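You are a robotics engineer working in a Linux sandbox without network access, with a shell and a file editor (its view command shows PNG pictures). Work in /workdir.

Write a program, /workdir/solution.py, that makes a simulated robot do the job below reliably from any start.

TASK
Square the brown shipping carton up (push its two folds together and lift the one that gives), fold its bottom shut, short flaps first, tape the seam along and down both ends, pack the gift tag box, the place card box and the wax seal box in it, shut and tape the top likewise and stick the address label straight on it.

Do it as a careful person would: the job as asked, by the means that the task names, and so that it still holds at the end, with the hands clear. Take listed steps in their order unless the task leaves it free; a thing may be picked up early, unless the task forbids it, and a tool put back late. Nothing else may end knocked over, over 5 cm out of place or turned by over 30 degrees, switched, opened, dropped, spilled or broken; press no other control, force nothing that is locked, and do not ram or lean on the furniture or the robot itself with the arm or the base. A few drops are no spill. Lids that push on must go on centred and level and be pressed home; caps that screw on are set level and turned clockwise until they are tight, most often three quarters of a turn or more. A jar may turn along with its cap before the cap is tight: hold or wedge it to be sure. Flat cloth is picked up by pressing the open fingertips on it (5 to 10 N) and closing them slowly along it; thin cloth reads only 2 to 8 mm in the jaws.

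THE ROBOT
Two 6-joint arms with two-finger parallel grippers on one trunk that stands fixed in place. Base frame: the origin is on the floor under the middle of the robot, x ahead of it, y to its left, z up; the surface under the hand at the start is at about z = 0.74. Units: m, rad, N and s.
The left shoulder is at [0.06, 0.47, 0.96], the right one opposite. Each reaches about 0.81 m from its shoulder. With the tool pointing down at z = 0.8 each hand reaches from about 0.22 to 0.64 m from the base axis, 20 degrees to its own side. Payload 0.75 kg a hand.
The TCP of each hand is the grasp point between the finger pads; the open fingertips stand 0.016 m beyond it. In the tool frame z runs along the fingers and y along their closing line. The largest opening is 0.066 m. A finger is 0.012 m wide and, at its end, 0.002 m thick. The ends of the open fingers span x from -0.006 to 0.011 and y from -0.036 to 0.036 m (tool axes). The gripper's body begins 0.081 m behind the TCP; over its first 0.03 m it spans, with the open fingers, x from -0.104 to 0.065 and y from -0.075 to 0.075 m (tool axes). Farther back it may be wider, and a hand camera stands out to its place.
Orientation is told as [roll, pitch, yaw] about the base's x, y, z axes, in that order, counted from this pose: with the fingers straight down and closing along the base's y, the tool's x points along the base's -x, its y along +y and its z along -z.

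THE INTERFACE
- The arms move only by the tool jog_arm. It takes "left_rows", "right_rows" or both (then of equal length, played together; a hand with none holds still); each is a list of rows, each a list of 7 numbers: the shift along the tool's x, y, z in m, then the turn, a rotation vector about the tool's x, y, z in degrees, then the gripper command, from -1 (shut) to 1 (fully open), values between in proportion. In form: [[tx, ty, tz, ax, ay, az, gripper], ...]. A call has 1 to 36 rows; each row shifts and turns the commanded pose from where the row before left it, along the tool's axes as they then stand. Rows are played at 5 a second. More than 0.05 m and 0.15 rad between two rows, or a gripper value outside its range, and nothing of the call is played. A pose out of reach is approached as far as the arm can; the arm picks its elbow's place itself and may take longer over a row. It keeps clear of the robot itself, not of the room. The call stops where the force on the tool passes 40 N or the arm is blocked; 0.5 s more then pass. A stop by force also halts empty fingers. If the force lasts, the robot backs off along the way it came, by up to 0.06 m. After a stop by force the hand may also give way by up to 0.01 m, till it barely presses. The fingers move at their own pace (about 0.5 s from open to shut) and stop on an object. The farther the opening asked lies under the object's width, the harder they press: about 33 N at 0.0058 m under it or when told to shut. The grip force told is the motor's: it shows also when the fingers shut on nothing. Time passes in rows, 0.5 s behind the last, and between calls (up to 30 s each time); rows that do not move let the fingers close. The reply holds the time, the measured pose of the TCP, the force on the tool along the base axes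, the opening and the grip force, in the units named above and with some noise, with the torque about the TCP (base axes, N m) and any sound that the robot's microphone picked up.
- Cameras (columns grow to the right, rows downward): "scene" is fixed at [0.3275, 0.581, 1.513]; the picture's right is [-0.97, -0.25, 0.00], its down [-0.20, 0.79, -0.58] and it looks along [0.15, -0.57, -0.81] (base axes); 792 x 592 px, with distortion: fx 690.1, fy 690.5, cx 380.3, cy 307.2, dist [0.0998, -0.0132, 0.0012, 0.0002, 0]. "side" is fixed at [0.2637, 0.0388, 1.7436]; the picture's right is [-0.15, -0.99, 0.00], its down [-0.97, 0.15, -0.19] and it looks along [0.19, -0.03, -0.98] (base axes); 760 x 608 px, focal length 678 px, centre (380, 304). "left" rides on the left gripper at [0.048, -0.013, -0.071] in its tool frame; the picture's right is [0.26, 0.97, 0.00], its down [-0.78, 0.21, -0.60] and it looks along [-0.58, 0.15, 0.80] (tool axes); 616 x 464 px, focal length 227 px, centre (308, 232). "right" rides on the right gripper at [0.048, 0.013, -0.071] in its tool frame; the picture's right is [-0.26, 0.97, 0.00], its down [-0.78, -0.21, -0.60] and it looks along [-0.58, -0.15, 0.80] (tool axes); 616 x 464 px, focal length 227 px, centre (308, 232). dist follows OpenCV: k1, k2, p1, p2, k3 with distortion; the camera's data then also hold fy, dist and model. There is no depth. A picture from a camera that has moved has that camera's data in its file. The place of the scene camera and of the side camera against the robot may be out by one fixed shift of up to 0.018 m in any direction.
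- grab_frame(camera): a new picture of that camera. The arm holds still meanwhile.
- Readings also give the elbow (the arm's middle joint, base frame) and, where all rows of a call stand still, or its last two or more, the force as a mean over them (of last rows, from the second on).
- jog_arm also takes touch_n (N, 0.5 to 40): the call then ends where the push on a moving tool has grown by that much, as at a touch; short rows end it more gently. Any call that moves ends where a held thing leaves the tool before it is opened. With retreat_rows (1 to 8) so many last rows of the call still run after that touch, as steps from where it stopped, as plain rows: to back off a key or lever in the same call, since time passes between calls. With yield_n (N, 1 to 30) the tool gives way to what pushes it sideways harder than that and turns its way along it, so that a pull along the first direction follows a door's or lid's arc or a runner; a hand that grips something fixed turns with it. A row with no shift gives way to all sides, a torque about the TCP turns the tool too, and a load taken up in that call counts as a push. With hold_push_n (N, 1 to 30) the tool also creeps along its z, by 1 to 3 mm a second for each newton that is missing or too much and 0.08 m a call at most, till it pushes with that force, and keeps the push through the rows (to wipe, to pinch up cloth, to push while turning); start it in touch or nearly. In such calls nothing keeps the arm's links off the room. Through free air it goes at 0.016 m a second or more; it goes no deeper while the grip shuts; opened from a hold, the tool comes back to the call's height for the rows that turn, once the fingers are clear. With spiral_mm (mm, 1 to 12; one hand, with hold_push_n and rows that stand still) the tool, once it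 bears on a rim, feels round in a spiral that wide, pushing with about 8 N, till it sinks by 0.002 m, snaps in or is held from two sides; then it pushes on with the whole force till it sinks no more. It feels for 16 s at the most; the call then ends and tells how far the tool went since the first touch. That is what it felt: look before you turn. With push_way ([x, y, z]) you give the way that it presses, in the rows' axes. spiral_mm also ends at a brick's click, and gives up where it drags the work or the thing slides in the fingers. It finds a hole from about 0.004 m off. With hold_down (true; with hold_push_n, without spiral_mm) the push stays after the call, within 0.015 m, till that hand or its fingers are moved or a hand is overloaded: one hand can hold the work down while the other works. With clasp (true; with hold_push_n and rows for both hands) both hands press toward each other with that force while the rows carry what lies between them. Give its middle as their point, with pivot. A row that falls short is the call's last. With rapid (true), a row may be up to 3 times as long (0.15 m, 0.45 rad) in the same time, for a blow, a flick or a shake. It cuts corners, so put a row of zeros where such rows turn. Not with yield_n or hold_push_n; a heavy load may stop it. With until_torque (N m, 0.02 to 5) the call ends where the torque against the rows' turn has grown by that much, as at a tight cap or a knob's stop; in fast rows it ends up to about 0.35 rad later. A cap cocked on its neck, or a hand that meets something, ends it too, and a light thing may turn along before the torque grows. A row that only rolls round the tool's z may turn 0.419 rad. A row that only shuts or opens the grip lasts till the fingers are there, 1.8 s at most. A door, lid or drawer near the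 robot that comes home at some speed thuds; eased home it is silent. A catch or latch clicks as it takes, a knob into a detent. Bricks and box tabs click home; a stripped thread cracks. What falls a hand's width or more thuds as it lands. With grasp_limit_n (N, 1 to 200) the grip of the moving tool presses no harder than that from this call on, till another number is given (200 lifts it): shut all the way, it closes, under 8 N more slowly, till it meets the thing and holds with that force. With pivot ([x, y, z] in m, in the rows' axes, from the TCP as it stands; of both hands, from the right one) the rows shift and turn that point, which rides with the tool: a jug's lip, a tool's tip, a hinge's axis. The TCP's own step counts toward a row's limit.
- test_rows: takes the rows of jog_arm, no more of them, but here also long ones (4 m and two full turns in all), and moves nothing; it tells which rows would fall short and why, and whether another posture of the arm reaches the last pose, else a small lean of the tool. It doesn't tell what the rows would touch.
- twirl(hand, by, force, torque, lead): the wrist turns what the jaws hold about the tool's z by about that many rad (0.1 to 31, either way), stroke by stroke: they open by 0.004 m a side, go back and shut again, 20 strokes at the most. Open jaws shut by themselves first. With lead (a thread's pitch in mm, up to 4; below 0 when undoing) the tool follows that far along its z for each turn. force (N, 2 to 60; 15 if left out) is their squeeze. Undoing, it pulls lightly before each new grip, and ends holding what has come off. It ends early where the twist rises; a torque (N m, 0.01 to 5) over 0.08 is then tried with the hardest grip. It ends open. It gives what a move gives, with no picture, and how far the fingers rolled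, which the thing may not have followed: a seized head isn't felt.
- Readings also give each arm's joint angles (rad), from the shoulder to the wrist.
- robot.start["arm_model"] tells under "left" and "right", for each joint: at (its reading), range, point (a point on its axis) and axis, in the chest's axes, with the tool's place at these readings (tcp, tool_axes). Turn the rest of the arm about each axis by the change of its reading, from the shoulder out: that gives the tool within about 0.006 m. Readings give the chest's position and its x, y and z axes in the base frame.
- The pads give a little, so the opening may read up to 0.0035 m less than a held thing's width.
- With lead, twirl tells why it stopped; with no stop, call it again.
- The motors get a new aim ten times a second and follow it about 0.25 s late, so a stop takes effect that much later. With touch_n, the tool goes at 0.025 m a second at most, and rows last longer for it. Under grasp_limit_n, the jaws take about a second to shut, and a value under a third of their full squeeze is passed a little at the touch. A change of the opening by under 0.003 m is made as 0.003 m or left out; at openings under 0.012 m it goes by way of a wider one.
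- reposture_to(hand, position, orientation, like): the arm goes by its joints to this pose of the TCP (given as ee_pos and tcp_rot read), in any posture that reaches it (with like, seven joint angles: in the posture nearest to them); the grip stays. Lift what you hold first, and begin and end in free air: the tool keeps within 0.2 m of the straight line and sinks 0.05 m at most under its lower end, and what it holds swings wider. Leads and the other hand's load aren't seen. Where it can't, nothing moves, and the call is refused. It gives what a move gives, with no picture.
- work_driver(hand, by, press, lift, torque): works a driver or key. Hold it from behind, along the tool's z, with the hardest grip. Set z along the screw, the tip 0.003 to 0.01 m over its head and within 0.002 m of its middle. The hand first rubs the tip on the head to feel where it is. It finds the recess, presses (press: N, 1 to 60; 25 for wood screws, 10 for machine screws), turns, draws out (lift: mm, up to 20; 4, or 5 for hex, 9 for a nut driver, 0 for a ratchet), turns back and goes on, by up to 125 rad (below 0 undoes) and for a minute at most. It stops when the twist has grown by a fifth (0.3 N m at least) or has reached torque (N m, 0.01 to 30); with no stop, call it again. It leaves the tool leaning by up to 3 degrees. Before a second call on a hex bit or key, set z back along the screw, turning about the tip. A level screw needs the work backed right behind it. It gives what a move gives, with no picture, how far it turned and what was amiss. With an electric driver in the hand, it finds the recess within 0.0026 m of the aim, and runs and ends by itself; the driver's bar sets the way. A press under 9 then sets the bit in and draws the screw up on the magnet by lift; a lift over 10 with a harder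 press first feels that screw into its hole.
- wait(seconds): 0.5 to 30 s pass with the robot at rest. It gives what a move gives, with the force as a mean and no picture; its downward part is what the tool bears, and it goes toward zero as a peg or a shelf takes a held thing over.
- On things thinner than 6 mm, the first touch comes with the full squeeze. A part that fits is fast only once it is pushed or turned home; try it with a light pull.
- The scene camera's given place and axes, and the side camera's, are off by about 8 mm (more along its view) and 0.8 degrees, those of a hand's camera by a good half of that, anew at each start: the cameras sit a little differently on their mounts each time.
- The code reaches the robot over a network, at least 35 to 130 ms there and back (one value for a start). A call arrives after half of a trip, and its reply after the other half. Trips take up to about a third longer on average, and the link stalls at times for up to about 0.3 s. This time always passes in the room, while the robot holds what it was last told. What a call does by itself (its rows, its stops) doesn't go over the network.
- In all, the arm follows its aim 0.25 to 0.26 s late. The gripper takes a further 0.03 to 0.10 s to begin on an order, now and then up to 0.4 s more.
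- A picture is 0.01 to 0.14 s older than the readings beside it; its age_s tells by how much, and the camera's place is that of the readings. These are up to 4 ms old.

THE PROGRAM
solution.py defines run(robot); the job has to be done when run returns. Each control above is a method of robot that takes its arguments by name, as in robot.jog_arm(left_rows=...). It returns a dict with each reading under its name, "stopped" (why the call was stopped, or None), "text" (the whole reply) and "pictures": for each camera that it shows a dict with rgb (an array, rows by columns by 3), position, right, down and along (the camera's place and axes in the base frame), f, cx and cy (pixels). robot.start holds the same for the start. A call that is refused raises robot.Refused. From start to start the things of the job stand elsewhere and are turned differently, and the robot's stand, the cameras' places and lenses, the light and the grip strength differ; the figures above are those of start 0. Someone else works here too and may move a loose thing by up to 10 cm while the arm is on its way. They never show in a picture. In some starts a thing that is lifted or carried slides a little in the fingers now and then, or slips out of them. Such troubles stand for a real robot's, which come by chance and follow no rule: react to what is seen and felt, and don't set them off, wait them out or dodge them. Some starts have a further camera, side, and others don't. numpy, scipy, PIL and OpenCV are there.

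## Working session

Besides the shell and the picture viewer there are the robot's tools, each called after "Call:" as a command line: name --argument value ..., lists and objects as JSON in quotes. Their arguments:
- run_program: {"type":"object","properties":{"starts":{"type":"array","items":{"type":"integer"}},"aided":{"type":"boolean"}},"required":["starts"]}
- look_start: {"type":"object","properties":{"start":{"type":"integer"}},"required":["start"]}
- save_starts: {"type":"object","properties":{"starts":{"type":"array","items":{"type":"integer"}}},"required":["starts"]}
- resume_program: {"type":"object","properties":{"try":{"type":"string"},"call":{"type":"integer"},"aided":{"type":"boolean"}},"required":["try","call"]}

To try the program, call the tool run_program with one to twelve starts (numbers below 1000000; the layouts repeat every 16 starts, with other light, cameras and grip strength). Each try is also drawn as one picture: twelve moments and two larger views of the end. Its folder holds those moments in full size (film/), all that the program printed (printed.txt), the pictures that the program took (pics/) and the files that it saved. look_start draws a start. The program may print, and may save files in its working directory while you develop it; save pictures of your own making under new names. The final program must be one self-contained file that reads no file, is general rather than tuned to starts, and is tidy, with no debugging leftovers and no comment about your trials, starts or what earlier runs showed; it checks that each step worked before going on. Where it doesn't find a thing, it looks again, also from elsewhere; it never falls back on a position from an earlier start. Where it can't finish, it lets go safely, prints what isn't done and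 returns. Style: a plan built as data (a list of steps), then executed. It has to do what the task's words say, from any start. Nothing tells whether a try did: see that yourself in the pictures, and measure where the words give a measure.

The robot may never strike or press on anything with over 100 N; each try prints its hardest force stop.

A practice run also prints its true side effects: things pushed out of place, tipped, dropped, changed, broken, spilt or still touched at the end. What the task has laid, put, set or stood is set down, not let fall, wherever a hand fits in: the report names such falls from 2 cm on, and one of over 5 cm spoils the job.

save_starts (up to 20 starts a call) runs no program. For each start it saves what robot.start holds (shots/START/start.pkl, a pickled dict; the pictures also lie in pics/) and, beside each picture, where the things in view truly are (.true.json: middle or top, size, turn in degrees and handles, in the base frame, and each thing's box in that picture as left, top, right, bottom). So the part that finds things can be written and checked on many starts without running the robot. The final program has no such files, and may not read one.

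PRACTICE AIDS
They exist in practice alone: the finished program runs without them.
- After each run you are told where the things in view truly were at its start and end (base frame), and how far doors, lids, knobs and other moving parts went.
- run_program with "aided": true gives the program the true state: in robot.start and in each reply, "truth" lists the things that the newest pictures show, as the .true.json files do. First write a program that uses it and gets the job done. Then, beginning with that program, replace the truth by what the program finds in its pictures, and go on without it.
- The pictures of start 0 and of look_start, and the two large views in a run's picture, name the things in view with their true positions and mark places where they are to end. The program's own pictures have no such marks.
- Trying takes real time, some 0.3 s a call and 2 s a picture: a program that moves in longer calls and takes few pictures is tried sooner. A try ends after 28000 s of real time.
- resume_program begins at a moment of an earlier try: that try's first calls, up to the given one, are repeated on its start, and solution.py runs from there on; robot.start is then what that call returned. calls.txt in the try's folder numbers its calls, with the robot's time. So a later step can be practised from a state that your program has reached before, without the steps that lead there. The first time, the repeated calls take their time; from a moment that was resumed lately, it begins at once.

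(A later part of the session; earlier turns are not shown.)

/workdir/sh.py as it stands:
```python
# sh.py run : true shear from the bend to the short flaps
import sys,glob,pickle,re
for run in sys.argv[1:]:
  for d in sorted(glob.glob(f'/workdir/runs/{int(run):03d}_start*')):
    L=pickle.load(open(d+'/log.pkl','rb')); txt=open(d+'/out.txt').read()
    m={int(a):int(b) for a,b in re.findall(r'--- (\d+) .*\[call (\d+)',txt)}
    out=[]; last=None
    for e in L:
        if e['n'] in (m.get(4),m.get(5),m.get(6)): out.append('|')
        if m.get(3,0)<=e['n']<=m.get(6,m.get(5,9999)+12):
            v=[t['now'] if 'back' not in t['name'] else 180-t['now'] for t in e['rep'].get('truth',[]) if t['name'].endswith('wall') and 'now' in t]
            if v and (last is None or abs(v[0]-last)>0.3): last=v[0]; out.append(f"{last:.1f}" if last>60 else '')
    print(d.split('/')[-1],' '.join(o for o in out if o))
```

Call:
run_program --starts '[96,97,99,100,103,104,106,110,114,120,127,140]' --aided true

```text
start 96: the program ran to its end; ended at 770 s after 531 calls; force stops 0; side effects: none; picture: runs/097_start96/film.png
truly, at the start (base frame, m): brown shipping carton middle [0.437, 0.088, 0.742], turned -69.0 degrees; gift tag box middle [0.472, -0.373, 0.764], turned 73.0 degrees; brown shipping carton inside top [0.4, 0.073, 0.818], turned -69.0 degrees; place card box middle [0.523, -0.237, 0.763], turned 73.0 degrees; wax seal box middle [0.574, -0.328, 0.766], turned 73.0 degrees; address label middle [0.373, 0.365, 0.815], turned -90.0 degrees; brown shipping carton left bottom flap middle [0.351, 0.086, 0.748], turned to 0.0 degrees (shut 90.0, open 0.0); brown shipping carton left wall middle [0.426, 0.116, 0.748], turned to 2.0 degrees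 (shut 90.0, open 0.0); brown shipping carton front bottom flap middle [0.358, 0.057, 0.742], turned to 0.0 degrees (shut 90.0, open 0.0); brown shipping carton back bottom flap middle [0.413, -0.083, 0.751], turned to 0.0 degrees (shut 90.0, open 0.0); brown shipping carton left top flap middle [0.5, 0.145, 0.748], turned to 0.0 degrees (shut 90.0, open 0.0); brown shipping carton front top flap middle [0.515, 0.118, 0.742], turned to 0.0 degrees (shut 90.0, open 0.0); label feeder middle [0.418, 0.366, 0.777], turned -90.0 degrees; brown shipping carton back wall middle [0.491, -0.052, 0.751], turned to 178.0 degrees (shut 90.0, open 0.0); order board middle [0.522, -0.31, 0.744], turned 73.0 degrees; brown shipping carton back top flap middle [0.569, -0.022, 0.751], turned to 0.0 degrees (shut 90.0, open 0.0)
truly, at the end (base frame, m): brown shipping carton middle [0.504, 0.059, 0.787], turned -70.0 degrees; address label middle [0.392, 0.012, 0.835], turned -160.0 degrees; label feeder middle [0.418, 0.366, 0.777], turned -90.0 degrees
truly, parts that move: brown shipping carton left bottom flap turns from 90 (shut) to 0 (open) degrees: 0 at the start, 0 to 101.6 on the way, 89.7 at the end; brown shipping carton left wall turns from 90 (shut) to 0 (open) degrees: 2 at the start, 2 to 135 on the way, 90.7 at the end; brown shipping carton front bottom flap turns from 90 (shut) to 0 (open) degrees: 0 at the start, -0.6 to 90.3 on the way, 90 at the end; brown shipping carton back bottom flap turns from 90 (shut) to 0 (open) degrees: 0 at the start, -3.8 to 90.2 on the way, 90 at the end; brown shipping carton left top flap turns from 90 (shut) to 0 (open) degrees: 0 at the start, 0 to 101.2 on the way, 89.7 at the end; brown shipping carton front top flap turns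 from 90 (shut) to 0 (open) degrees: 0 at the start, -1.6 to 90.1 on the way, 90 at the end; brown shipping carton back wall turns from 90 (shut) to 0 (open) degrees: 178 at the start, 45 to 178 on the way, 89.3 at the end; brown shipping carton back top flap turns from 90 (shut) to 0 (open) degrees: 0 at the start, -0.3 to 90 on the way, 90 at the end

start 97: the program ran to its end; ended at 978 s after 610 calls; force stops 1, the hardest at 40 N; side effects: none; picture: runs/097_start97/film.png
truly, at the start (base frame, m): brown shipping carton middle [0.543, 0.19, 0.742], turned -104.0 degrees; gift tag box middle [0.638, -0.346, 0.764], turned 154.0 degrees; brown shipping carton inside top [0.504, 0.2, 0.818], turned -104.0 degrees; place card box middle [0.513, -0.273, 0.763], turned 154.0 degrees; wax seal box middle [0.61, -0.237, 0.766], turned 154.0 degrees; address label middle [0.449, 0.466, 0.815], turned -76.0 degrees; brown shipping carton right bottom flap middle [0.421, 0.035, 0.744], turned to -0.0 degrees (shut 90.0, open 0.0); brown shipping carton right wall middle [0.499, 0.015, 0.744], turned to 2.0 degrees (shut 90.0, open 0.0); brown shipping carton back bottom flap middle [0.425, 0.065, 0.751], turned to 0.0 degrees (shut 90.0, open 0.0); brown shipping carton back wall middle [0.506, 0.044, 0.751], turned to 178.0 degrees (shut 90.0, open 0.0); brown shipping carton right top flap middle [0.576, -0.004, 0.744], turned to -0.0 degrees (shut 90.0, open 0.0); brown shipping carton back top flap middle [0.588, 0.024, 0.751], turned to 0.0 degrees (shut 90.0, open 0.0); order board middle [0.584, -0.286, 0.744], turned 154.0 degrees; brown shipping carton front bottom flap middle [0.461, 0.21, 0.742], turned to 0.0 degrees (shut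 90.0, open 0.0); brown shipping carton left bottom flap middle [0.472, 0.239, 0.748], turned to 0.0 degrees (shut 90.0, open 0.0); brown shipping carton left wall middle [0.55, 0.219, 0.748], turned to 2.0 degrees (shut 90.0, open 0.0)
truly, at the end (base frame, m): brown shipping carton middle [0.537, 0.083, 0.787], turned -66.0 degrees; address label middle [0.435, 0.03, 0.835], turned -156.0 degrees; label feeder middle [0.492, 0.478, 0.777], turned -76.0 degrees
truly, parts that move: brown shipping carton right bottom flap turns from 90 (shut) to 0 (open) degrees: -0 at the start, -0.1 to 99.7 on the way, 89.7 at the end; brown shipping carton right wall turns from 90 (shut) to 0 (open) degrees: 2 at the start, 2 to 135 on the way, 89.8 at the end; brown shipping carton back bottom flap turns from 90 (shut) to 0 (open) degrees: 0 at the start, -4 to 90 on the way, 90 at the end; brown shipping carton back wall turns from 90 (shut) to 0 (open) degrees: 178 at the start, 45 to 178 on the way, 90.2 at the end; brown shipping carton right top flap turns from 90 (shut) to 0 (open) degrees: -0 at the start, -0.7 to 101.9 on the way, 89.9 at the end; brown shipping carton back top flap turns from 90 (shut) to 0 (open) degrees: 0 at the start, 0 to 90.3 on the way, 90.2 at the end; brown shipping carton front bottom flap turns from 90 (shut) to 0 (open) degrees: 0 at the start, -0.4 to 90.3 on the way, 90 at the end; brown shipping carton left bottom flap turns from 90 (shut) to 0 (open) degrees: 0 at the start, 0 to 102.3 on the way, 89.7 at the end

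start 99: the program ran to its end; ended at 824 s after 534 calls; force stops 0; side effects: none; picture: runs/097_start99/film.png
truly, at the start (base frame, m): brown shipping carton middle [0.442, 0.044, 0.742], turned -81.0 degrees; gift tag box middle [0.426, -0.323, 0.764], turned 15.0 degrees; brown shipping carton inside top [0.402, 0.038, 0.818], turned -81.0 degrees; place card box middle [0.569, -0.295, 0.763], turned 15.0 degrees; wax seal box middle [0.519, -0.386, 0.766], turned 15.0 degrees; address label middle [0.328, 0.32, 0.815], turned -80.0 degrees; brown shipping carton left bottom flap middle [0.358, 0.061, 0.748], turned to 0.0 degrees (shut 90.0, open 0.0); brown shipping carton front bottom flap middle [0.359, 0.03, 0.742], turned to 0.0 degrees (shut 90.0, open 0.0); brown shipping carton left wall middle [0.437, 0.074, 0.748], turned to 2.0 degrees (shut 90.0, open 0.0); label feeder middle [0.372, 0.328, 0.777], turned -80.0 degrees; brown shipping carton left top flap middle [0.516, 0.086, 0.748], turned to 0.0 degrees (shut 90.0, open 0.0); brown shipping carton front top flap middle [0.524, 0.057, 0.742], turned to 0.0 degrees (shut 90.0, open 0.0); brown shipping carton back bottom flap middle [0.383, -0.118, 0.751], turned to 0.0 degrees (shut 90.0, open 0.0); brown shipping carton back wall middle [0.465, -0.104, 0.751], turned to 178.0 degrees (shut 90.0, open 0.0); order board middle [0.507, -0.332, 0.744], turned 15.0 degrees; brown shipping carton back top flap middle [0.548, -0.091, 0.751], turned to 0.0 degrees (shut 90.0, open 0.0)
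truly, at the end (base frame, m): brown shipping carton middle [0.501, 0.081, 0.787], turned -70.0 degrees; address label middle [0.389, 0.037, 0.835], turned -160.0 degrees; label feeder middle [0.372, 0.328, 0.777], turned -80.0 degrees; brown shipping carton left top flap middle [0.405, 0.119, 0.829], turned to 90.0 degrees (shut 90.0, open 0.0)
truly, parts that move: brown shipping carton left bottom flap turns from 90 (shut) to 0 (open) degrees: 0 at the start, 0 to 99.3 on the way, 89.7 at the end; brown shipping carton front bottom flap turns from 90 (shut) to 0 (open) degrees: 0 at the start, 0 to 90.3 on the way, 90 at the end; brown shipping carton left wall turns from 90 (shut) to 0 (open) degrees: 2 at the start, 2 to 135 on the way, 89.8 at the end; brown shipping carton left top flap turns from 90 (shut) to 0 (open) degrees: 0 at the start, 0 to 100.8 on the way, 90 at the end; brown shipping carton front top flap turns from 90 (shut) to 0 (open) degrees: 0 at the start, -3.1 to 90.3 on the way, 90.2 at the end; brown shipping carton back bottom flap turns from 90 (shut) to 0 (open) degrees: 0 at the start, -0.4 to 90.3 on the way, 90 at the end; brown shipping carton back wall turns from 90 (shut) to 0 (open) degrees: 178 at the start, 45 to 178 on the way, 90.2 at the end; brown shipping carton back top flap turns from 90 (shut) to 0 (open) degrees: 0 at the start, -0.1 to 90.3 on the way, 90.3 at the end

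start 100: the program ran to its end; ended at 805 s after 532 calls; force stops 0; side effects: none; picture: runs/097_start100/film.png
truly, at the start (base frame, m): brown shipping carton middle [0.412, 0.145, 0.742], turned -94.0 degrees; gift tag box middle [0.369, -0.226, 0.764], turned -39.0 degrees; brown shipping carton inside top [0.372, 0.148, 0.818], turned -94.0 degrees; place card box middle [0.475, -0.326, 0.763], turned -39.0 degrees; wax seal box middle [0.371, -0.338, 0.766], turned -39.0 degrees; address label middle [0.302, 0.427, 0.815], turned -94.0 degrees; brown shipping carton back bottom flap middle [0.318, 0.001, 0.751], turned to 0.0 degrees (shut 90.0, open 0.0); brown shipping carton back wall middle [0.402, -0.004, 0.751], turned to 178.0 degrees (shut 90.0, open 0.0); brown shipping carton left bottom flap middle [0.334, 0.181, 0.748], turned to 0.0 degrees (shut 90.0, open 0.0); brown shipping carton front bottom flap middle [0.328, 0.151, 0.742], turned to 0.0 degrees (shut 90.0, open 0.0); order board middle [0.408, -0.297, 0.744], turned -39.0 degrees; brown shipping carton back top flap middle [0.486, -0.01, 0.751], turned to 0.0 degrees (shut 90.0, open 0.0); brown shipping carton left wall middle [0.414, 0.175, 0.748], turned to 2.0 degrees (shut 90.0, open 0.0); brown shipping carton left top flap middle [0.494, 0.17, 0.748], turned to 0.0 degrees (shut 90.0, open 0.0); brown shipping carton front top flap middle [0.496, 0.14, 0.742], turned to 0.0 degrees (shut 90.0, open 0.0); label feeder middle [0.347, 0.424, 0.777], turned -94.0 degrees
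truly, at the end (base frame, m): brown shipping carton middle [0.493, 0.092, 0.787], turned -69.0 degrees; address label middle [0.387, 0.048, 0.835], turned -159.0 degrees; label feeder middle [0.347, 0.424, 0.777], turned -94.0 degrees; brown shipping carton left top flap middle [0.395, 0.13, 0.829], turned to 89.9 degrees (shut 90.0, open 0.0); order board middle [0.408, -0.297, 0.744], turned -39.0 degrees; brown shipping carton left wall middle [0.382, 0.166, 0.787], turned to 91.7 degrees (shut 90.0, open 0.0); red tape gun middle [0.52, 0.452, 0.769], turned -89.0 degrees
truly, parts that move: brown shipping carton back bottom flap turns from 90 (shut) to 0 (open) degrees: 0 at the start, -1.2 to 90.2 on the way, 90 at the end; brown shipping carton back wall turns from 90 (shut) to 0 (open) degrees: 178 at the start, 45 to 178 on the way, 88.3 at the end; brown shipping carton left bottom flap turns from 90 (shut) to 0 (open) degrees: 0 at the start, 0 to 100.9 on the way, 89.7 at the end; brown shipping carton front bottom flap turns from 90 (shut) to 0 (open) degrees: 0 at the start, 0 to 90.3 on the way, 90 at the end; brown shipping carton back top flap turns from 90 (shut) to 0 (open) degrees: 0 at the start, 0 to 90.3 on the way, 90.2 at the end; brown shipping carton left wall turns from 90 (shut) to 0 (open) degrees: 2 at the start, 2 to 135 on the way, 91.7 at the end; brown shipping carton left top flap turns from 90 (shut) to 0 (open) degrees: 0 at the start, 0 to 101.7 on the way, 89.9 at the end; brown shipping carton front top flap turns from 90 (shut) to 0 (open) degrees: 0 at the start, -1.1 to 90.2 on the way, 90.1 at the end

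start 103: the program ran to its end; ended at 728 s after 428 calls; force stops 4, the hardest at 40 N; side effects: order front top is still touched; order gun is still touched; order back top is still touched; picture: runs/097_start103/film.png
truly, at the start (base frame, m): brown shipping carton middle [0.458, 0.085, 0.742], turned -97.0 degrees; gift tag box middle [0.436, -0.429, 0.764], turned 69.0 degrees; brown shipping carton inside top [0.418, 0.089, 0.818], turned -97.0 degrees; place card box middle [0.498, -0.298, 0.763], turned 69.0 degrees; wax seal box middle [0.541, -0.392, 0.766], turned 69.0 degrees; address label middle [0.325, 0.343, 0.815], turned -81.0 degrees; brown shipping carton left bottom flap middle [0.382, 0.124, 0.748], turned to 0.0 degrees (shut 90.0, open 0.0); brown shipping carton front bottom flap middle [0.375, 0.095, 0.742], turned to 0.0 degrees (shut 90.0, open 0.0); brown shipping carton left wall middle [0.461, 0.114, 0.748], turned to 2.0 degrees (shut 90.0, open 0.0); brown shipping carton back bottom flap middle [0.357, -0.054, 0.751], turned to 0.0 degrees (shut 90.0, open 0.0); label feeder middle [0.369, 0.35, 0.777], turned -81.0 degrees; brown shipping carton back wall middle [0.44, -0.064, 0.751], turned to 178.0 degrees (shut 90.0, open 0.0); brown shipping carton left top flap middle [0.541, 0.105, 0.748], turned to 0.0 degrees (shut 90.0, open 0.0); brown shipping carton front top flap middle [0.541, 0.075, 0.742], turned to 0.0 degrees (shut 90.0, open 0.0); brown shipping carton back top flap middle [0.523, -0.074, 0.751], turned to 0.0 degrees (shut 90.0, open 0.0); red tape gun middle [0.573, 0.384, 0.769], turned -91.0 degrees
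truly, at the end (base frame, m): brown shipping carton middle [0.522, 0.054, 0.787], turned -73.0 degrees; gift tag box middle [0.491, -0.017, 0.763], turned -75.0 degrees; brown shipping carton inside top [0.449, 0.032, 0.748], turned -73.0 degrees; place card box middle [0.451, 0.1, 0.762], turned 108.0 degrees; wax seal box middle [0.483, 0.045, 0.761], turned 107.0 degrees; address label middle [0.325, 0.343, 0.815], turned -81.0 degrees; brown shipping carton front top flap middle [0.486, 0.043, 0.834], turned to 89.3 degrees (shut 90.0, open 0.0); brown shipping carton back top flap middle [0.412, 0.021, 0.834], turned to 89.2 degrees (shut 90.0, open 0.0); brown shipping carton left top flap middle [0.429, 0.098, 0.829], turned to 89.6 degrees (shut 90.0, open 0.0); red tape gun middle [0.477, -0.077, 0.942], turned -77.0 degrees; brown shipping carton right top flap middle [0.468, -0.034, 0.829], turned to 89.6 degrees (shut 90.0, open 0.0); brown shipping carton back wall middle [0.375, 0.01, 0.787], turned to 90.1 degrees (shut 90.0, open 0.0); brown shipping carton left wall middle [0.418, 0.134, 0.787], turned to 89.9 degrees (shut 90.0, open 0.0); brown shipping carton front bottom flap middle [0.486, 0.043, 0.742], turned to 90.0 degrees (shut 90.0, open 0.0); brown shipping carton back bottom flap middle [0.412, 0.021, 0.742], turned to 90.0 degrees (shut 90.0, open 0.0); brown shipping carton left bottom flap middle [0.429, 0.098, 0.745], turned to 89.7 degrees (shut 90.0, open 0.0)
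truly, parts that move: brown shipping carton left bottom flap turns from 90 (shut) to 0 (open) degrees: 0 at the start, 0 to 102 on the way, 89.7 at the end; brown shipping carton front bottom flap turns from 90 (shut) to 0 (open) degrees: 0 at the start, -0.3 to 90.3 on the way, 90 at the end; brown shipping carton left wall turns from 90 (shut) to 0 (open) degrees: 2 at the start, 2 to 135 on the way, 89.9 at the end; brown shipping carton back bottom flap turns from 90 (shut) to 0 (open) degrees: 0 at the start, -1.4 to 90.3 on the way, 90 at the end; brown shipping carton back wall turns from 90 (shut) to 0 (open) degrees: 178 at the start, 45 to 178 on the way, 90.1 at the end; brown shipping carton left top flap turns from 90 (shut) to 0 (open) degrees: 0 at the start, 0 to 99.5 on the way, 89.6 at the end; brown shipping carton front top flap turns from 90 (shut) to 0 (open) degrees: 0 at the start, -3.8 to 90.1 on the way, 89.3 at the end; brown shipping carton back top flap turns from 90 (shut) to 0 (open) degrees: 0 at the start, -0.1 to 90.3 on the way, 89.2 at the end

start 104: the program ran to its end; ended at 914 s after 552 calls; force stops 0; side effects: none; picture: runs/097_start104/film.png
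truly, at the start (base frame, m): gift tag box middle [0.448, -0.432, 0.764], turned -111.0 degrees; brown shipping carton inside top [0.383, -0.049, 0.818], turned -82.0 degrees; place card box middle [0.387, -0.563, 0.763], turned -111.0 degrees; wax seal box middle [0.343, -0.469, 0.766], turned -111.0 degrees; address label middle [0.301, 0.236, 0.815], turned -111.0 degrees; brown shipping carton left bottom flap middle [0.339, -0.024, 0.748], turned to 0.0 degrees (shut 90.0, open 0.0); brown shipping carton front bottom flap middle [0.339, -0.055, 0.742], turned to 0.0 degrees (shut 90.0, open 0.0); brown shipping carton left wall middle [0.418, -0.013, 0.748], turned to 2.0 degrees (shut 90.0, open 0.0); order board middle [0.393, -0.491, 0.744], turned -111.0 degrees; label feeder middle [0.343, 0.22, 0.777], turned -111.0 degrees; brown shipping carton left top flap middle [0.497, -0.002, 0.748], turned to 0.0 degrees (shut 90.0, open 0.0); brown shipping carton back bottom flap middle [0.36, -0.203, 0.751], turned to 0.0 degrees (shut 90.0, open 0.0); brown shipping carton right bottom flap middle [0.368, -0.232, 0.744], turned to -0.0 degrees (shut 90.0, open 0.0); brown shipping carton right wall middle [0.447, -0.222, 0.744], turned to 2.0 degrees (shut 90.0, open 0.0); brown shipping carton front top flap middle [0.505, -0.032, 0.742], turned to 0.0 degrees (shut 90.0, open 0.0); brown shipping carton back wall middle [0.443, -0.192, 0.751], turned to 178.0 degrees (shut 90.0, open 0.0)
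truly, at the end (base frame, m): brown shipping carton middle [0.491, 0.003, 0.787], turned -79.0 degrees; gift tag box middle [0.454, -0.071, 0.763], turned 96.0 degrees; brown shipping carton inside top [0.416, -0.011, 0.748], turned -79.0 degrees; place card box middle [0.417, 0.056, 0.762], turned -79.0 degrees; wax seal box middle [0.459, -0.002, 0.761], turned 100.0 degrees; address label middle [0.371, -0.021, 0.835], turned -169.0 degrees; label feeder middle [0.343, 0.22, 0.777], turned -111.0 degrees; order board middle [0.393, -0.491, 0.744], turned -111.0 degrees
truly, parts that move: brown shipping carton left bottom flap turns from 90 (shut) to 0 (open) degrees: 0 at the start, 0 to 96.6 on the way, 89.7 at the end; brown shipping carton front bottom flap turns from 90 (shut) to 0 (open) degrees: 0 at the start, 0 to 90.1 on the way, 90 at the end; brown shipping carton left wall turns from 90 (shut) to 0 (open) degrees: 2 at the start, 2 to 135 on the way, 92.4 at the end; brown shipping carton left top flap turns from 90 (shut) to 0 (open) degrees: 0 at the start, 0 to 95.2 on the way, 89.7 at the end; brown shipping carton back bottom flap turns from 90 (shut) to 0 (open) degrees: 0 at the start, 0 to 90.1 on the way, 90 at the end; brown shipping carton right bottom flap turns from 90 (shut) to 0 (open) degrees: -0 at the start, -0 to 99.7 on the way, 89.7 at the end; brown shipping carton right wall turns from 90 (shut) to 0 (open) degrees: 2 at the start, 2 to 135 on the way, 92.4 at the end; brown shipping carton front top flap turns from 90 (shut) to 0 (open) degrees: 0 at the start, -2.9 to 90 on the way, 89.9 at the end

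start 106: the program ran to its end; ended at 781 s after 514 calls; force stops 0; side effects: none; picture: runs/097_start106/film.png
truly, at the start (base frame, m): gift tag box middle [0.386, -0.402, 0.764], turned 53.0 degrees; brown shipping carton inside top [0.42, 0.084, 0.818], turned -95.0 degrees; place card box middle [0.481, -0.292, 0.763], turned 53.0 degrees; wax seal box middle [0.497, -0.395, 0.766], turned 53.0 degrees; address label middle [0.323, 0.289, 0.815], turned -94.0 degrees; brown shipping carton left bottom flap middle [0.382, 0.117, 0.748], turned to 0.0 degrees (shut 90.0, open 0.0); label feeder middle [0.368, 0.286, 0.777], turned -94.0 degrees; brown shipping carton left wall middle [0.462, 0.11, 0.748], turned to 2.0 degrees (shut 90.0, open 0.0); brown shipping carton front bottom flap middle [0.376, 0.087, 0.742], turned to 0.0 degrees (shut 90.0, open 0.0); brown shipping carton left top flap middle [0.542, 0.104, 0.748], turned to 0.0 degrees (shut 90.0, open 0.0); brown shipping carton front top flap middle [0.543, 0.073, 0.742], turned to 0.0 degrees (shut 90.0, open 0.0); brown shipping carton back bottom flap middle [0.363, -0.062, 0.751], turned to 0.0 degrees (shut 90.0, open 0.0); brown shipping carton back wall middle [0.447, -0.069, 0.751], turned to 178.0 degrees (shut 90.0, open 0.0); order board middle [0.455, -0.36, 0.744], turned 53.0 degrees; brown shipping carton right bottom flap middle [0.365, -0.092, 0.744], turned to -0.0 degrees (shut 90.0, open 0.0); red tape gun middle [0.569, 0.37, 0.769], turned -86.0 degrees
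truly, at the end (base frame, m): brown shipping carton middle [0.5, 0.072, 0.787], turned -69.0 degrees; address label middle [0.393, 0.023, 0.835], turned -158.0 degrees; label feeder middle [0.368, 0.286, 0.777], turned -94.0 degrees; order board middle [0.455, -0.36, 0.744], turned 53.0 degrees
truly, parts that move: brown shipping carton left bottom flap turns from 90 (shut) to 0 (open) degrees: 0 at the start, 0 to 99.5 on the way, 89.7 at the end; brown shipping carton left wall turns from 90 (shut) to 0 (open) degrees: 2 at the start, 2 to 135 on the way, 89.9 at the end; brown shipping carton front bottom flap turns from 90 (shut) to 0 (open) degrees: 0 at the start, -0.5 to 90.3 on the way, 90 at the end; brown shipping carton left top flap turns from 90 (shut) to 0 (open) degrees: 0 at the start, 0 to 101.9 on the way, 89.9 at the end; brown shipping carton front top flap turns from 90 (shut) to 0 (open) degrees: 0 at the start, -2.2 to 90.2 on the way, 90.2 at the end; brown shipping carton back bottom flap turns from 90 (shut) to 0 (open) degrees: 0 at the start, -5.4 to 90.2 on the way, 90 at the end; brown shipping carton back wall turns from 90 (shut) to 0 (open) degrees: 178 at the start, 45 to 178 on the way, 90.1 at the end; brown shipping carton right bottom flap turns from 90 (shut) to 0 (open) degrees: -0 at the start, -0 to 100.7 on the way, 89.7 at the end

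start 110: the program ran to its end; ended at 799 s after 476 calls; force stops 0; side effects: none; picture: runs/097_start110/film.png
truly, at the start (base frame, m): brown shipping carton middle [0.47, 0.046, 0.742], turned -95.0 degrees; gift tag box middle [0.42, -0.319, 0.764], turned -23.0 degrees; brown shipping carton inside top [0.431, 0.049, 0.818], turned -95.0 degrees; place card box middle [0.549, -0.385, 0.763], turned -23.0 degrees; wax seal box middle [0.453, -0.426, 0.766], turned -23.0 degrees; address label middle [0.362, 0.277, 0.815], turned -107.0 degrees; brown shipping carton left bottom flap middle [0.393, 0.083, 0.748], turned to 0.0 degrees (shut 90.0, open 0.0); brown shipping carton back bottom flap middle [0.374, -0.096, 0.751], turned to 0.0 degrees (shut 90.0, open 0.0); brown shipping carton front bottom flap middle [0.387, 0.053, 0.742], turned to 0.0 degrees (shut 90.0, open 0.0); brown shipping carton back wall middle [0.457, -0.103, 0.751], turned to 178.0 degrees (shut 90.0, open 0.0); brown shipping carton left wall middle [0.473, 0.076, 0.748], turned to 2.0 degrees (shut 90.0, open 0.0); label feeder middle [0.405, 0.264, 0.777], turned -107.0 degrees; brown shipping carton back top flap middle [0.541, -0.11, 0.751], turned to 0.0 degrees (shut 90.0, open 0.0); order board middle [0.477, -0.376, 0.744], turned -23.0 degrees; brown shipping carton left top flap middle [0.553, 0.069, 0.748], turned to 0.0 degrees (shut 90.0, open 0.0); brown shipping carton front top flap middle [0.554, 0.039, 0.742], turned to 0.0 degrees (shut 90.0, open 0.0)
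truly, at the end (base frame, m): brown shipping carton middle [0.502, 0.056, 0.787], turned -69.0 degrees; gift tag box middle [0.477, -0.02, 0.763], turned -70.0 degrees; brown shipping carton inside top [0.43, 0.029, 0.748], turned -69.0 degrees; place card box middle [0.431, 0.096, 0.762], turned 111.0 degrees; wax seal box middle [0.466, 0.042, 0.761], turned 110.0 degrees; address label middle [0.394, 0.009, 0.835], turned -159.0 degrees; label feeder middle [0.405, 0.264, 0.777], turned -107.0 degrees; order board middle [0.477, -0.376, 0.744], turned -23.0 degrees
truly, parts that move: brown shipping carton left bottom flap turns from 90 (shut) to 0 (open) degrees: 0 at the start, 0 to 102.2 on the way, 89.7 at the end; brown shipping carton back bottom flap turns from 90 (shut) to 0 (open) degrees: 0 at the start, -2.2 to 90.3 on the way, 90 at the end; brown shipping carton front bottom flap turns from 90 (shut) to 0 (open) degrees: 0 at the start, -0.4 to 90.3 on the way, 90 at the end; brown shipping carton back wall turns from 90 (shut) to 0 (open) degrees: 178 at the start, 45 to 178 on the way, 90.6 at the end; brown shipping carton left wall turns from 90 (shut) to 0 (open) degrees: 2 at the start, 2 to 135 on the way, 89.4 at the end; brown shipping carton back top flap turns from 90 (shut) to 0 (open) degrees: 0 at the start, 0 to 90.1 on the way, 90 at the end; brown shipping carton left top flap turns from 90 (shut) to 0 (open) degrees: 0 at the start, 0 to 100.3 on the way, 89.7 at the end; brown shipping carton front top flap turns from 90 (shut) to 0 (open) degrees: 0 at the start, -3.1 to 89.9 on the way, 89.8 at the end

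start 114: the program ran to its end; ended at 757 s after 476 calls; force stops 0; side effects: none; picture: runs/097_start114/film.png
truly, at the start (base frame, m): gift tag box middle [0.522, -0.24, 0.764], turned -111.0 degrees; brown shipping carton inside top [0.456, 0.135, 0.818], turned -82.0 degrees; place card box middle [0.461, -0.372, 0.763], turned -111.0 degrees; wax seal box middle [0.416, -0.278, 0.766], turned -111.0 degrees; address label middle [0.436, 0.332, 0.815], turned -79.0 degrees; brown shipping carton left bottom flap middle [0.411, 0.16, 0.748], turned to 0.0 degrees (shut 90.0, open 0.0); brown shipping carton front bottom flap middle [0.412, 0.129, 0.742], turned to 0.0 degrees (shut 90.0, open 0.0); brown shipping carton left wall middle [0.491, 0.171, 0.748], turned to 2.0 degrees (shut 90.0, open 0.0); brown shipping carton back bottom flap middle [0.432, -0.019, 0.751], turned to 0.0 degrees (shut 90.0, open 0.0); brown shipping carton right bottom flap middle [0.44, -0.049, 0.744], turned to -0.0 degrees (shut 90.0, open 0.0); brown shipping carton back wall middle [0.515, -0.008, 0.751], turned to 178.0 degrees (shut 90.0, open 0.0); label feeder middle [0.48, 0.341, 0.777], turned -79.0 degrees; brown shipping carton left top flap middle [0.57, 0.181, 0.748], turned to 0.0 degrees (shut 90.0, open 0.0); order board middle [0.467, -0.299, 0.744], turned -111.0 degrees; brown shipping carton right wall middle [0.519, -0.038, 0.744], turned to 2.0 degrees (shut 90.0, open 0.0); brown shipping carton front top flap middle [0.578, 0.152, 0.742], turned to 0.0 degrees (shut 90.0, open 0.0)
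truly, at the end (base frame, m): brown shipping carton middle [0.508, 0.038, 0.787], turned -72.0 degrees; gift tag box middle [0.478, -0.035, 0.763], turned -75.0 degrees; place card box middle [0.433, 0.081, 0.762], turned -68.0 degrees; wax seal box middle [0.47, 0.025, 0.761], turned -73.0 degrees; address label middle [0.396, -0.002, 0.835], turned -162.0 degrees; label feeder middle [0.48, 0.341, 0.777], turned -79.0 degrees
truly, parts that move: brown shipping carton left bottom flap turns from 90 (shut) to 0 (open) degrees: 0 at the start, 0 to 101.2 on the way, 89.7 at the end; brown shipping carton front bottom flap turns from 90 (shut) to 0 (open) degrees: 0 at the start, -0.3 to 90.3 on the way, 90 at the end; brown shipping carton left wall turns from 90 (shut) to 0 (open) degrees: 2 at the start, 2 to 135 on the way, 89.9 at the end; brown shipping carton back bottom flap turns from 90 (shut) to 0 (open) degrees: 0 at the start, -1.6 to 90.3 on the way, 90 at the end; brown shipping carton right bottom flap turns from 90 (shut) to 0 (open) degrees: -0 at the start, -0 to 100.3 on the way, 89.9 at the end; brown shipping carton back wall turns from 90 (shut) to 0 (open) degrees: 178 at the start, 45 to 178 on the way, 90.1 at the end; brown shipping carton left top flap turns from 90 (shut) to 0 (open) degrees: 0 at the start, 0 to 97.8 on the way, 89.9 at the end; brown shipping carton right wall turns from 90 (shut) to 0 (open) degrees: 2 at the start, 2 to 135 on the way, 89.9 at the end

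start 120: the program ran to its end; ended at 772 s after 503 calls; force stops 0; side effects: none; picture: runs/097_start120/film.png
truly, at the start (base frame, m): gift tag box middle [0.448, -0.432, 0.764], turned -111.0 degrees; brown shipping carton inside top [0.383, -0.049, 0.818], turned -82.0 degrees; place card box middle [0.387, -0.563, 0.763], turned -111.0 degrees; wax seal box middle [0.343, -0.469, 0.766], turned -111.0 degrees; address label middle [0.301, 0.236, 0.815], turned -111.0 degrees; brown shipping carton left bottom flap middle [0.339, -0.024, 0.748], turned to 0.0 degrees (shut 90.0, open 0.0); brown shipping carton left wall middle [0.418, -0.013, 0.748], turned to 2.0 degrees (shut 90.0, open 0.0); brown shipping carton front bottom flap middle [0.339, -0.055, 0.742], turned to 0.0 degrees (shut 90.0, open 0.0); brown shipping carton left top flap middle [0.497, -0.002, 0.748], turned to 0.0 degrees (shut 90.0, open 0.0); brown shipping carton back bottom flap middle [0.36, -0.203, 0.751], turned to 0.0 degrees (shut 90.0, open 0.0); label feeder middle [0.343, 0.22, 0.777], turned -111.0 degrees; brown shipping carton front top flap middle [0.505, -0.032, 0.742], turned to 0.0 degrees (shut 90.0, open 0.0); order board middle [0.393, -0.491, 0.744], turned -111.0 degrees; brown shipping carton back wall middle [0.443, -0.192, 0.751], turned to 178.0 degrees (shut 90.0, open 0.0); brown shipping carton right top flap middle [0.526, -0.21, 0.744], turned to -0.0 degrees (shut 90.0, open 0.0); brown shipping carton back top flap middle [0.526, -0.18, 0.751], turned to 0.0 degrees (shut 90.0, open 0.0)
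truly, at the end (base frame, m): brown shipping carton middle [0.491, -0.015, 0.787], turned -78.0 degrees; address label middle [0.38, -0.044, 0.835], turned -168.0 degrees; label feeder middle [0.343, 0.22, 0.777], turned -111.0 degrees; order board middle [0.393, -0.491, 0.744], turned -111.0 degrees
truly, parts that move: brown shipping carton left bottom flap turns from 90 (shut) to 0 (open) degrees: 0 at the start, 0 to 97.8 on the way, 89.7 at the end; brown shipping carton left wall turns from 90 (shut) to 0 (open) degrees: 2 at the start, 2 to 135 on the way, 92.3 at the end; brown shipping carton front bottom flap turns from 90 (shut) to 0 (open) degrees: 0 at the start, 0 to 90.2 on the way, 90 at the end; brown shipping carton left top flap turns from 90 (shut) to 0 (open) degrees: 0 at the start, 0 to 94.6 on the way, 89.9 at the end; brown shipping carton back bottom flap turns from 90 (shut) to 0 (open) degrees: 0 at the start, -1.4 to 90.1 on the way, 90 at the end; brown shipping carton front top flap turns from 90 (shut) to 0 (open) degrees: 0 at the start, -1.5 to 90 on the way, 90 at the end; brown shipping carton back wall turns from 90 (shut) to 0 (open) degrees: 178 at the start, 45 to 178 on the way, 87.7 at the end; brown shipping carton right top flap turns from 90 (shut) to 0 (open) degrees: -0 at the start, -0.9 to 100.5 on the way, 89.9 at the end

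start 127: the program ran to its end; ended at 863 s after 567 calls; force stops 0; side effects: none; picture: runs/097_start127/film.png
truly, at the start (base frame, m): brown shipping carton middle [0.482, 0.034, 0.742], turned -87.0 degrees; gift tag box middle [0.605, -0.354, 0.764], turned -165.0 degrees; brown shipping carton inside top [0.443, 0.032, 0.818], turned -87.0 degrees; place card box middle [0.462, -0.381, 0.763], turned -165.0 degrees; wax seal box middle [0.513, -0.29, 0.766], turned -165.0 degrees; address label middle [0.383, 0.266, 0.815], turned -103.0 degrees; brown shipping carton back bottom flap middle [0.406, -0.12, 0.751], turned to 0.0 degrees (shut 90.0, open 0.0); brown shipping carton left bottom flap middle [0.401, 0.06, 0.748], turned to 0.0 degrees (shut 90.0, open 0.0); label feeder middle [0.427, 0.256, 0.777], turned -103.0 degrees; brown shipping carton front bottom flap middle [0.399, 0.029, 0.742], turned to 0.0 degrees (shut 90.0, open 0.0); brown shipping carton left wall middle [0.481, 0.064, 0.748], turned to 2.0 degrees (shut 90.0, open 0.0); brown shipping carton back wall middle [0.49, -0.116, 0.751], turned to 178.0 degrees (shut 90.0, open 0.0); order board middle [0.525, -0.344, 0.744], turned -165.0 degrees; brown shipping carton left top flap middle [0.561, 0.068, 0.748], turned to 0.0 degrees (shut 90.0, open 0.0); brown shipping carton back top flap middle [0.574, -0.112, 0.751], turned to 0.0 degrees (shut 90.0, open 0.0); brown shipping carton front top flap middle [0.566, 0.038, 0.742], turned to 0.0 degrees (shut 90.0, open 0.0)
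truly, at the end (base frame, m): brown shipping carton middle [0.496, 0.049, 0.787], turned -76.0 degrees; address label middle [0.381, 0.02, 0.836], turned -166.0 degrees; label feeder middle [0.427, 0.256, 0.777], turned -103.0 degrees
truly, parts that move: brown shipping carton back bottom flap turns from 90 (shut) to 0 (open) degrees: 0 at the start, -2.4 to 90.3 on the way, 90 at the end; brown shipping carton left bottom flap turns from 90 (shut) to 0 (open) degrees: 0 at the start, 0 to 101.2 on the way, 89.7 at the end; brown shipping carton front bottom flap turns from 90 (shut) to 0 (open) degrees: 0 at the start, -0.4 to 90.3 on the way, 90 at the end; brown shipping carton left wall turns from 90 (shut) to 0 (open) degrees: 2 at the start, 2 to 135 on the way, 89.9 at the end; brown shipping carton back wall turns from 90 (shut) to 0 (open) degrees: 178 at the start, 45 to 178 on the way, 90.1 at the end; brown shipping carton left top flap turns from 90 (shut) to 0 (open) degrees: 0 at the start, 0 to 99.9 on the way, 89.9 at the end; brown shipping carton back top flap turns from 90 (shut) to 0 (open) degrees: 0 at the start, -0.1 to 90.3 on the way, 90.2 at the end; brown shipping carton front top flap turns from 90 (shut) to 0 (open) degrees: 0 at the start, -3 to 90.3 on the way, 90.2 at the end

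start 140: the program ran to its end; ended at 764 s after 504 calls; force stops 0; side effects: none; picture: runs/097_start140/film.png
truly, at the start (base frame, m): gift tag box middle [0.469, -0.354, 0.764], turned -155.0 degrees; brown shipping carton inside top [0.384, 0.118, 0.818], turned -83.0 degrees; place card box middle [0.333, -0.407, 0.763], turned -155.0 degrees; wax seal box middle [0.367, -0.308, 0.766], turned -155.0 degrees; address label middle [0.3, 0.39, 0.815], turned -108.0 degrees; brown shipping carton right bottom flap middle [0.365, -0.065, 0.744], turned to -0.0 degrees (shut 90.0, open 0.0); brown shipping carton back bottom flap middle [0.357, -0.036, 0.751], turned to 0.0 degrees (shut 90.0, open 0.0); brown shipping carton right wall middle [0.444, -0.056, 0.744], turned to 2.0 degrees (shut 90.0, open 0.0); brown shipping carton back wall middle [0.441, -0.026, 0.751], turned to 178.0 degrees (shut 90.0, open 0.0); brown shipping carton left bottom flap middle [0.34, 0.144, 0.748], turned to 0.0 degrees (shut 90.0, open 0.0); brown shipping carton right top flap middle [0.524, -0.046, 0.744], turned to -0.0 degrees (shut 90.0, open 0.0); brown shipping carton back top flap middle [0.524, -0.016, 0.751], turned to 0.0 degrees (shut 90.0, open 0.0); brown shipping carton front bottom flap middle [0.34, 0.113, 0.742], turned to 0.0 degrees (shut 90.0, open 0.0); brown shipping carton left wall middle [0.419, 0.153, 0.748], turned to 2.0 degrees (shut 90.0, open 0.0); order board middle [0.388, -0.359, 0.744], turned -155.0 degrees; label feeder middle [0.343, 0.376, 0.777], turned -108.0 degrees
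truly, at the end (base frame, m): brown shipping carton middle [0.492, 0.068, 0.787], turned -73.0 degrees; address label middle [0.383, 0.025, 0.835], turned -162.0 degrees; label feeder middle [0.343, 0.376, 0.777], turned -108.0 degrees; order board middle [0.388, -0.359, 0.744], turned -155.0 degrees; red tape gun middle [0.515, 0.417, 0.769], turned -89.0 degrees; brown shipping carton left top flap middle [0.398, 0.111, 0.829], turned to 90.0 degrees (shut 90.0, open 0.0)
truly, parts that move: brown shipping carton right bottom flap turns from 90 (shut) to 0 (open) degrees: -0 at the start, -0 to 101.5 on the way, 89.9 at the end; brown shipping carton back bottom flap turns from 90 (shut) to 0 (open) degrees: 0 at the start, -0.2 to 90.3 on the way, 90 at the end; brown shipping carton right wall turns from 90 (shut) to 0 (open) degrees: 2 at the start, 2 to 135 on the way, 90 at the end; brown shipping carton back wall turns from 90 (shut) to 0 (open) degrees: 178 at the start, 45 to 178 on the way, 90 at the end; brown shipping carton left bottom flap turns from 90 (shut) to 0 (open) degrees: 0 at the start, 0 to 101.7 on the way, 89.7 at the end; brown shipping carton right top flap turns from 90 (shut) to 0 (open) degrees: -0 at the start, -1 to 103 on the way, 90 at the end; brown shipping carton back top flap turns from 90 (shut) to 0 (open) degrees: 0 at the start, 0 to 90.3 on the way, 90.3 at the end; brown shipping carton front bottom flap turns from 90 (shut) to 0 (open) degrees: 0 at the start, 0 to 90.3 on the way, 90 at the end
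```

```bash
cd /workdir; for d in runs/097_start*; do echo "== $d"; grep -h "NO SIDE\|TROUBLE\|STOP\|tape_shares\|--- end\|Error\|  label" $d/out.txt | cut -c1-150; done; python3 sh.py 097 | cut -c1-200
```

```text
== runs/097_start100
[247]   tape_shares [1. 1. 1.] tails [50, 40]
[490]   tape_shares [1. 1. 1.] tails [70, 80]
[531]   label [-2.  5. -0.] 0.2 0.93
--- end [call 531 t=801.8]
== runs/097_start103
NO SIDE
[202]   tape_shares [1. 1. 1.] tails [60, 40]
[393] STOP stopped in row 21 (left hand): the force on the tool passed its limit at 40 N (the readings are from after the
[393] TROUBLE a move was cut short: stopped in row 21 (left hand): the force on the tool passed its limit at 40 N (the readings are from after the sto
[394] STOP stopped in row 6 (left hand): the force on the tool passed its limit at 40 N (the readings are from after the 
[395] STOP stopped in row 5 (left hand): the force on the tool passed its limit at 40 N (the readings are from after the 
[404] TROUBLE a move was cut short: out of reach @play:534<glide:546<swing:564<travel:1149
[428] STOP stopped in row 14 (left hand): the force on the tool passed its limit at 40 N (the readings are from after the
[428] TROUBLE a move was cut short: stopped in row 14 (left hand): the force on the tool passed its limit at 40 N (the readings are from after the sto
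== runs/097_start104
NO SIDE
[209]   tape_shares [1. 1. 1.] tails [40, 40]
[439]   tape_shares [1. 1. 0.] tails [70, 20]
[439] TROUBLE the tape does not run along the seam and down both ends @tape_seam:2101
[506]   tape_shares [1. 1. 1.] tails [60, 80]
[551]   label [ 6.  5. -1.] 0.4 0.93
--- end [call 551 t=910.7]
== runs/097_start106
[234]   tape_shares [1. 1. 1.] tails [60, 40]
[476]   tape_shares [1. 1. 1.] tails [80, 60]
[513]   label [-1.  8. -0.] 0.9 0.92
--- end [call 513 t=777.6]
== runs/097_start110
NO SIDE
[215]   tape_shares [0.9 1.  1. ] tails [60, 40]
[438]   tape_shares [1. 1. 1.] tails [80, 60]
[475]   label [ 0.  5. -0.] 0.2 0.94
--- end [call 475 t=796.1]
== runs/097_start114
NO SIDE
[223]   tape_shares [1. 1. 1.] tails [60, 40]
[438]   tape_shares [1. 1. 1.] tails [80, 80]
[475]   label [3. 4. 0.] 0.0 0.94
--- end [call 475 t=753.6]
== runs/097_start120
[218]   tape_shares [1. 1. 1.] tails [60, 40]
[465]   tape_shares [1. 1. 1.] tails [80, 80]
[502]   label [-2.  9.  0.] 0.6 0.89
--- end [call 502 t=768.9]
== runs/097_start127
[243]   tape_shares [1. 1. 1.] tails [60, 60]
[323] STOP stopped in row 5 (right hand): the held thing left the tool; the commanded pose is now the measured one
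[323] TROUBLE a move was cut short: stopped in row 5 (right hand): the held thing left the tool; the commanded pose is now the measured one @play:534<
[524]   tape_shares [1. 1. 1.] tails [80, 80]
[566]   label [1. 0. 0.] 0.1 0.95
--- end [call 566 t=859.7]
== runs/097_start140
[224]   tape_shares [1. 1. 1.] tails [60, 60]
[466]   tape_shares [1. 1. 1.] tails [80, 80]
[503]   label [-0.  9.  0.] 0.7 0.95
--- end [call 503 t=761.0]
== runs/097_start96
[243]   tape_shares [1. 1. 1.] tails [0, 40]
[489]   tape_shares [1. 1. 1.] tails [40, 60]
[530]   label [ 4.  6. -0.] 0.2 0.96
--- end [call 530 t=766.1]
== runs/097_start97
[227] STOP stopped in row 5 (left hand): the force on the tool passed its limit at 40 N (the readings are from after the 
[227] TROUBLE a move was cut short: stopped in row 5 (left hand): the force on the tool passed its limit at 40 N (the readings are from after the stop
[287]   tape_shares [1. 1. 1.] tails [60, 40]
[566]   tape_shares [1. 1. 1.] tails [80, 80]
[609]   label [-2.  6. -0.] 0.1 0.94
--- end [call 609 t=974.7]
== runs/097_start99
[235]   tape_shares [1. 1. 1.] tails [0, 40]
[376] TROUBLE the short flaps have not stayed folded @fold_short_flaps:1860
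[487]   tape_shares [1. 1. 1.] tails [80, 80]
[533]   label [ 3.  4. -0.] 0.5 0.78
--- end [call 533 t=818.7]
097_start100 135.0 92.4 | 88.5 | |
097_start103 135.0 92.4 | 90.0 | 89.6 |
097_start104 135.0 92.4 | 93.8 91.5 | 91.0 |
097_start106 135.0 92.3 | 90.2 89.8 | |
097_start110 135.0 92.4 | 92.1 89.7 | 89.0 |
097_start114 135.0 92.4 | 91.9 90.2 | 89.6 |
097_start120 135.0 92.4 | 90.8 | 90.3 |
097_start127 135.0 92.3 | 91.8 90.7 | 90.2 |
097_start140 135.0 92.4 | 92.0 90.0 | 89.1 89.5 |
097_start96 135.0 92.4 | 91.7 91.2 | |
097_start97 135.0 92.4 | 91.9 89.7 | |
097_start99 135.0 92.4 | 89.5 | |
```

```bash
cd /workdir; grep -n "tails" src/z_dev.py; sed -n '/--- 15/,$p' runs/097_start103/out.txt | cut -c1-220; cat lg.py | head -20; python3 lg.py 97 103 385 397 left | cut -c1-220
```

```text
107:    logged(None,'tape_shares',lambda r,*a: f'{np.round(r,2)} tails {tails(*a)}'); logged(None,"seen_inside",lambda r,*a: r)
160:def tails(carton,views):
--- 15 tape the top [call 364 t=590.8]
[364]   best_site [0.431 0.052] -70 gain 0.4
[370]   spot tape gun [0.5609 0.3671 0.7696] -96.0 s=0.63 d=[-4.  1.]
[378]   check_hold [-0.0805 -0.0276  0.0042] [0.  1.1 0. ] gap 0.0218 s=0.51
[378]   gun_legs askew 1.3
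[385]   spot upright [0.4345 0.049 ] [-73.5  90.6  42.2  88.   41.6  88. ] s=0.81 d=[1. 0.]
[389]   gun_legs askew 1.2
[393] STOP stopped in row 21 (left hand): the force on the tool passed its limit at 40 N (the readings are from after the
[393]   >> ['heard: rip, rip, rip']
[393] TROUBLE a move was cut short: stopped in row 21 (left hand): the force on the tool passed its limit at 40 N (the readings are from after the stop); the commanded pose is now the measured one @play:534<glide:546<run
[394] STOP stopped in row 6 (left hand): the force on the tool passed its limit at 40 N (the readings are from after the 
[395] STOP stopped in row 5 (left hand): the force on the tool passed its limit at 40 N (the readings are from after the 
[397]   >> ['heard: snap']
[404]   >> ["left hand out of reach, approached as far as the arm can: row 33 (row 33: the arm can't take that pose from this posture; short by 0.005 m and 0.017 rad)"]
[404] TROUBLE a move was cut short: out of reach @play:534<glide:546<swing:564<travel:1149
[410]   spot upright [0.4336 0.0497] [-73.5  90.3  49.9  88.   50.5  88. ] s=0.64 d=[1. 1.]
[413]   check_hold [-0.0828 -0.0276  0.004 ] [0. 1. 0.] gap 0.0218 s=0.50
[413]   gun_legs askew 1.2
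[420]   spot upright [0.4342 0.0501] [-73.9  90.7  50.   88.   50.7  88. ] s=0.78 d=[1. 0.]
[424]   gun_legs askew 1.2
[428] STOP stopped in row 14 (left hand): the force on the tool passed its limit at 40 N (the readings are from after the
[428]   >> ['heard: rip']
[428] TROUBLE a move was cut short: stopped in row 14 (left hand): the force on the tool passed its limit at 40 N (the readings are from after the stop); the commanded pose is now the measured one @play:534<glide:546<run
# lg.py run start first last: per-call state from the log
import sys,glob; from lib import *
d=glob.glob(f'/workdir/runs/{int(sys.argv[1]):03d}_start{sys.argv[2]}')[0]; L=pickle.load(open(d+'/log.pkl','rb'))
for e in L:
    if int(sys.argv[3])<=e['n']<=int(sys.argv[4]) and e['name']!='grab_frame':
        r=e['rep']; out=[]
        for h in (sys.argv[5:] or e['hands'] or SIDE):
            a=e['arms'][h]; q=inverse(h,read_pose(r,h),np.delete(r[h+'_joint angles'],2))[0]; P=forward(h,q+a['err'][:6])+a['err'][6:9]; G=forward(h,a['aim']+a['err'][:6])+a['err'][6:9]
            out.append(f"{h[0]} {np.round(P(TIP),3)} e{np.round((P(TIP)-G(TIP))*1e3).astype(int)} r{np.round(deg(rotvec(P.R@G.R.T))).astype(int)} q{qs(q)} F{np.round(r[h+'_wrist_force']).astype(int)} g{r[h+'_finger_gap']*1e3:.1f}")
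        print(e['n'],e['name'][:4],r['t'],' | '.join(out),r.get('heard',''))
386 jog_ 627.9 l [0.355 0.303 1.14 ] e[ 0 -3  0] r[ 0  0 -1] q[ 48 -32 125 -49  45 -59] F[ 3 -3 -3] g21.8 
390 jog_ 632.0 l [0.457 0.002 1.047] e[-2 -3 -2] r[0 0 0] q[ 60  30  67 -49  52 -60] F[-8 14 -7] g21.8 
391 jog_ 632.8 l [0.46  0.005 1.045] e[ 1  0 -5] r[1 0 0] q[ 60  30  67 -49  53 -60] F[  8 -17  -3] g21.8 
392 jog_ 635.0 l [ 0.47  -0.044  0.969] e[1 1 0] r[0 0 0] q[ 61  48  46 -44  61 -83] F[-11  19  -5] g21.8 
393 jog_ 639.8 l [ 0.467 -0.017  0.994] e[ 11 -26 -29] r[-1  0 -3] q[ 61  45  45 -43  67 -82] F[-3  4 -4] g23.1 rip, rip, rip
394 jog_ 641.4 l [ 0.457 -0.023  0.995] e[ 21  -8 -28] r[-1  0  0] q[ 62  45  46 -43  68 -80] F[-8 15 -6] g22.6 
395 jog_ 643.1 l [ 0.454 -0.025  0.997] e[ 18  -9 -26] r[-2 -1  1] q[ 62  45  46 -44  68 -79] F[-3  5 -4] g22.2 
396 jog_ 646.7 l [ 0.439 -0.015  1.032] e[3 1 8] r[-1 -1  0] q[ 64  40  48 -44  70 -81] F[ 12 -23  -2] g21.8 
397 jog_ 649.7 l [0.424 0.001 1.103] e[ 0  1 10] r[-1 -1  0] q[ 64  36  43 -42  78 -88] F[  2  -2 -10] g21.8 snap
```

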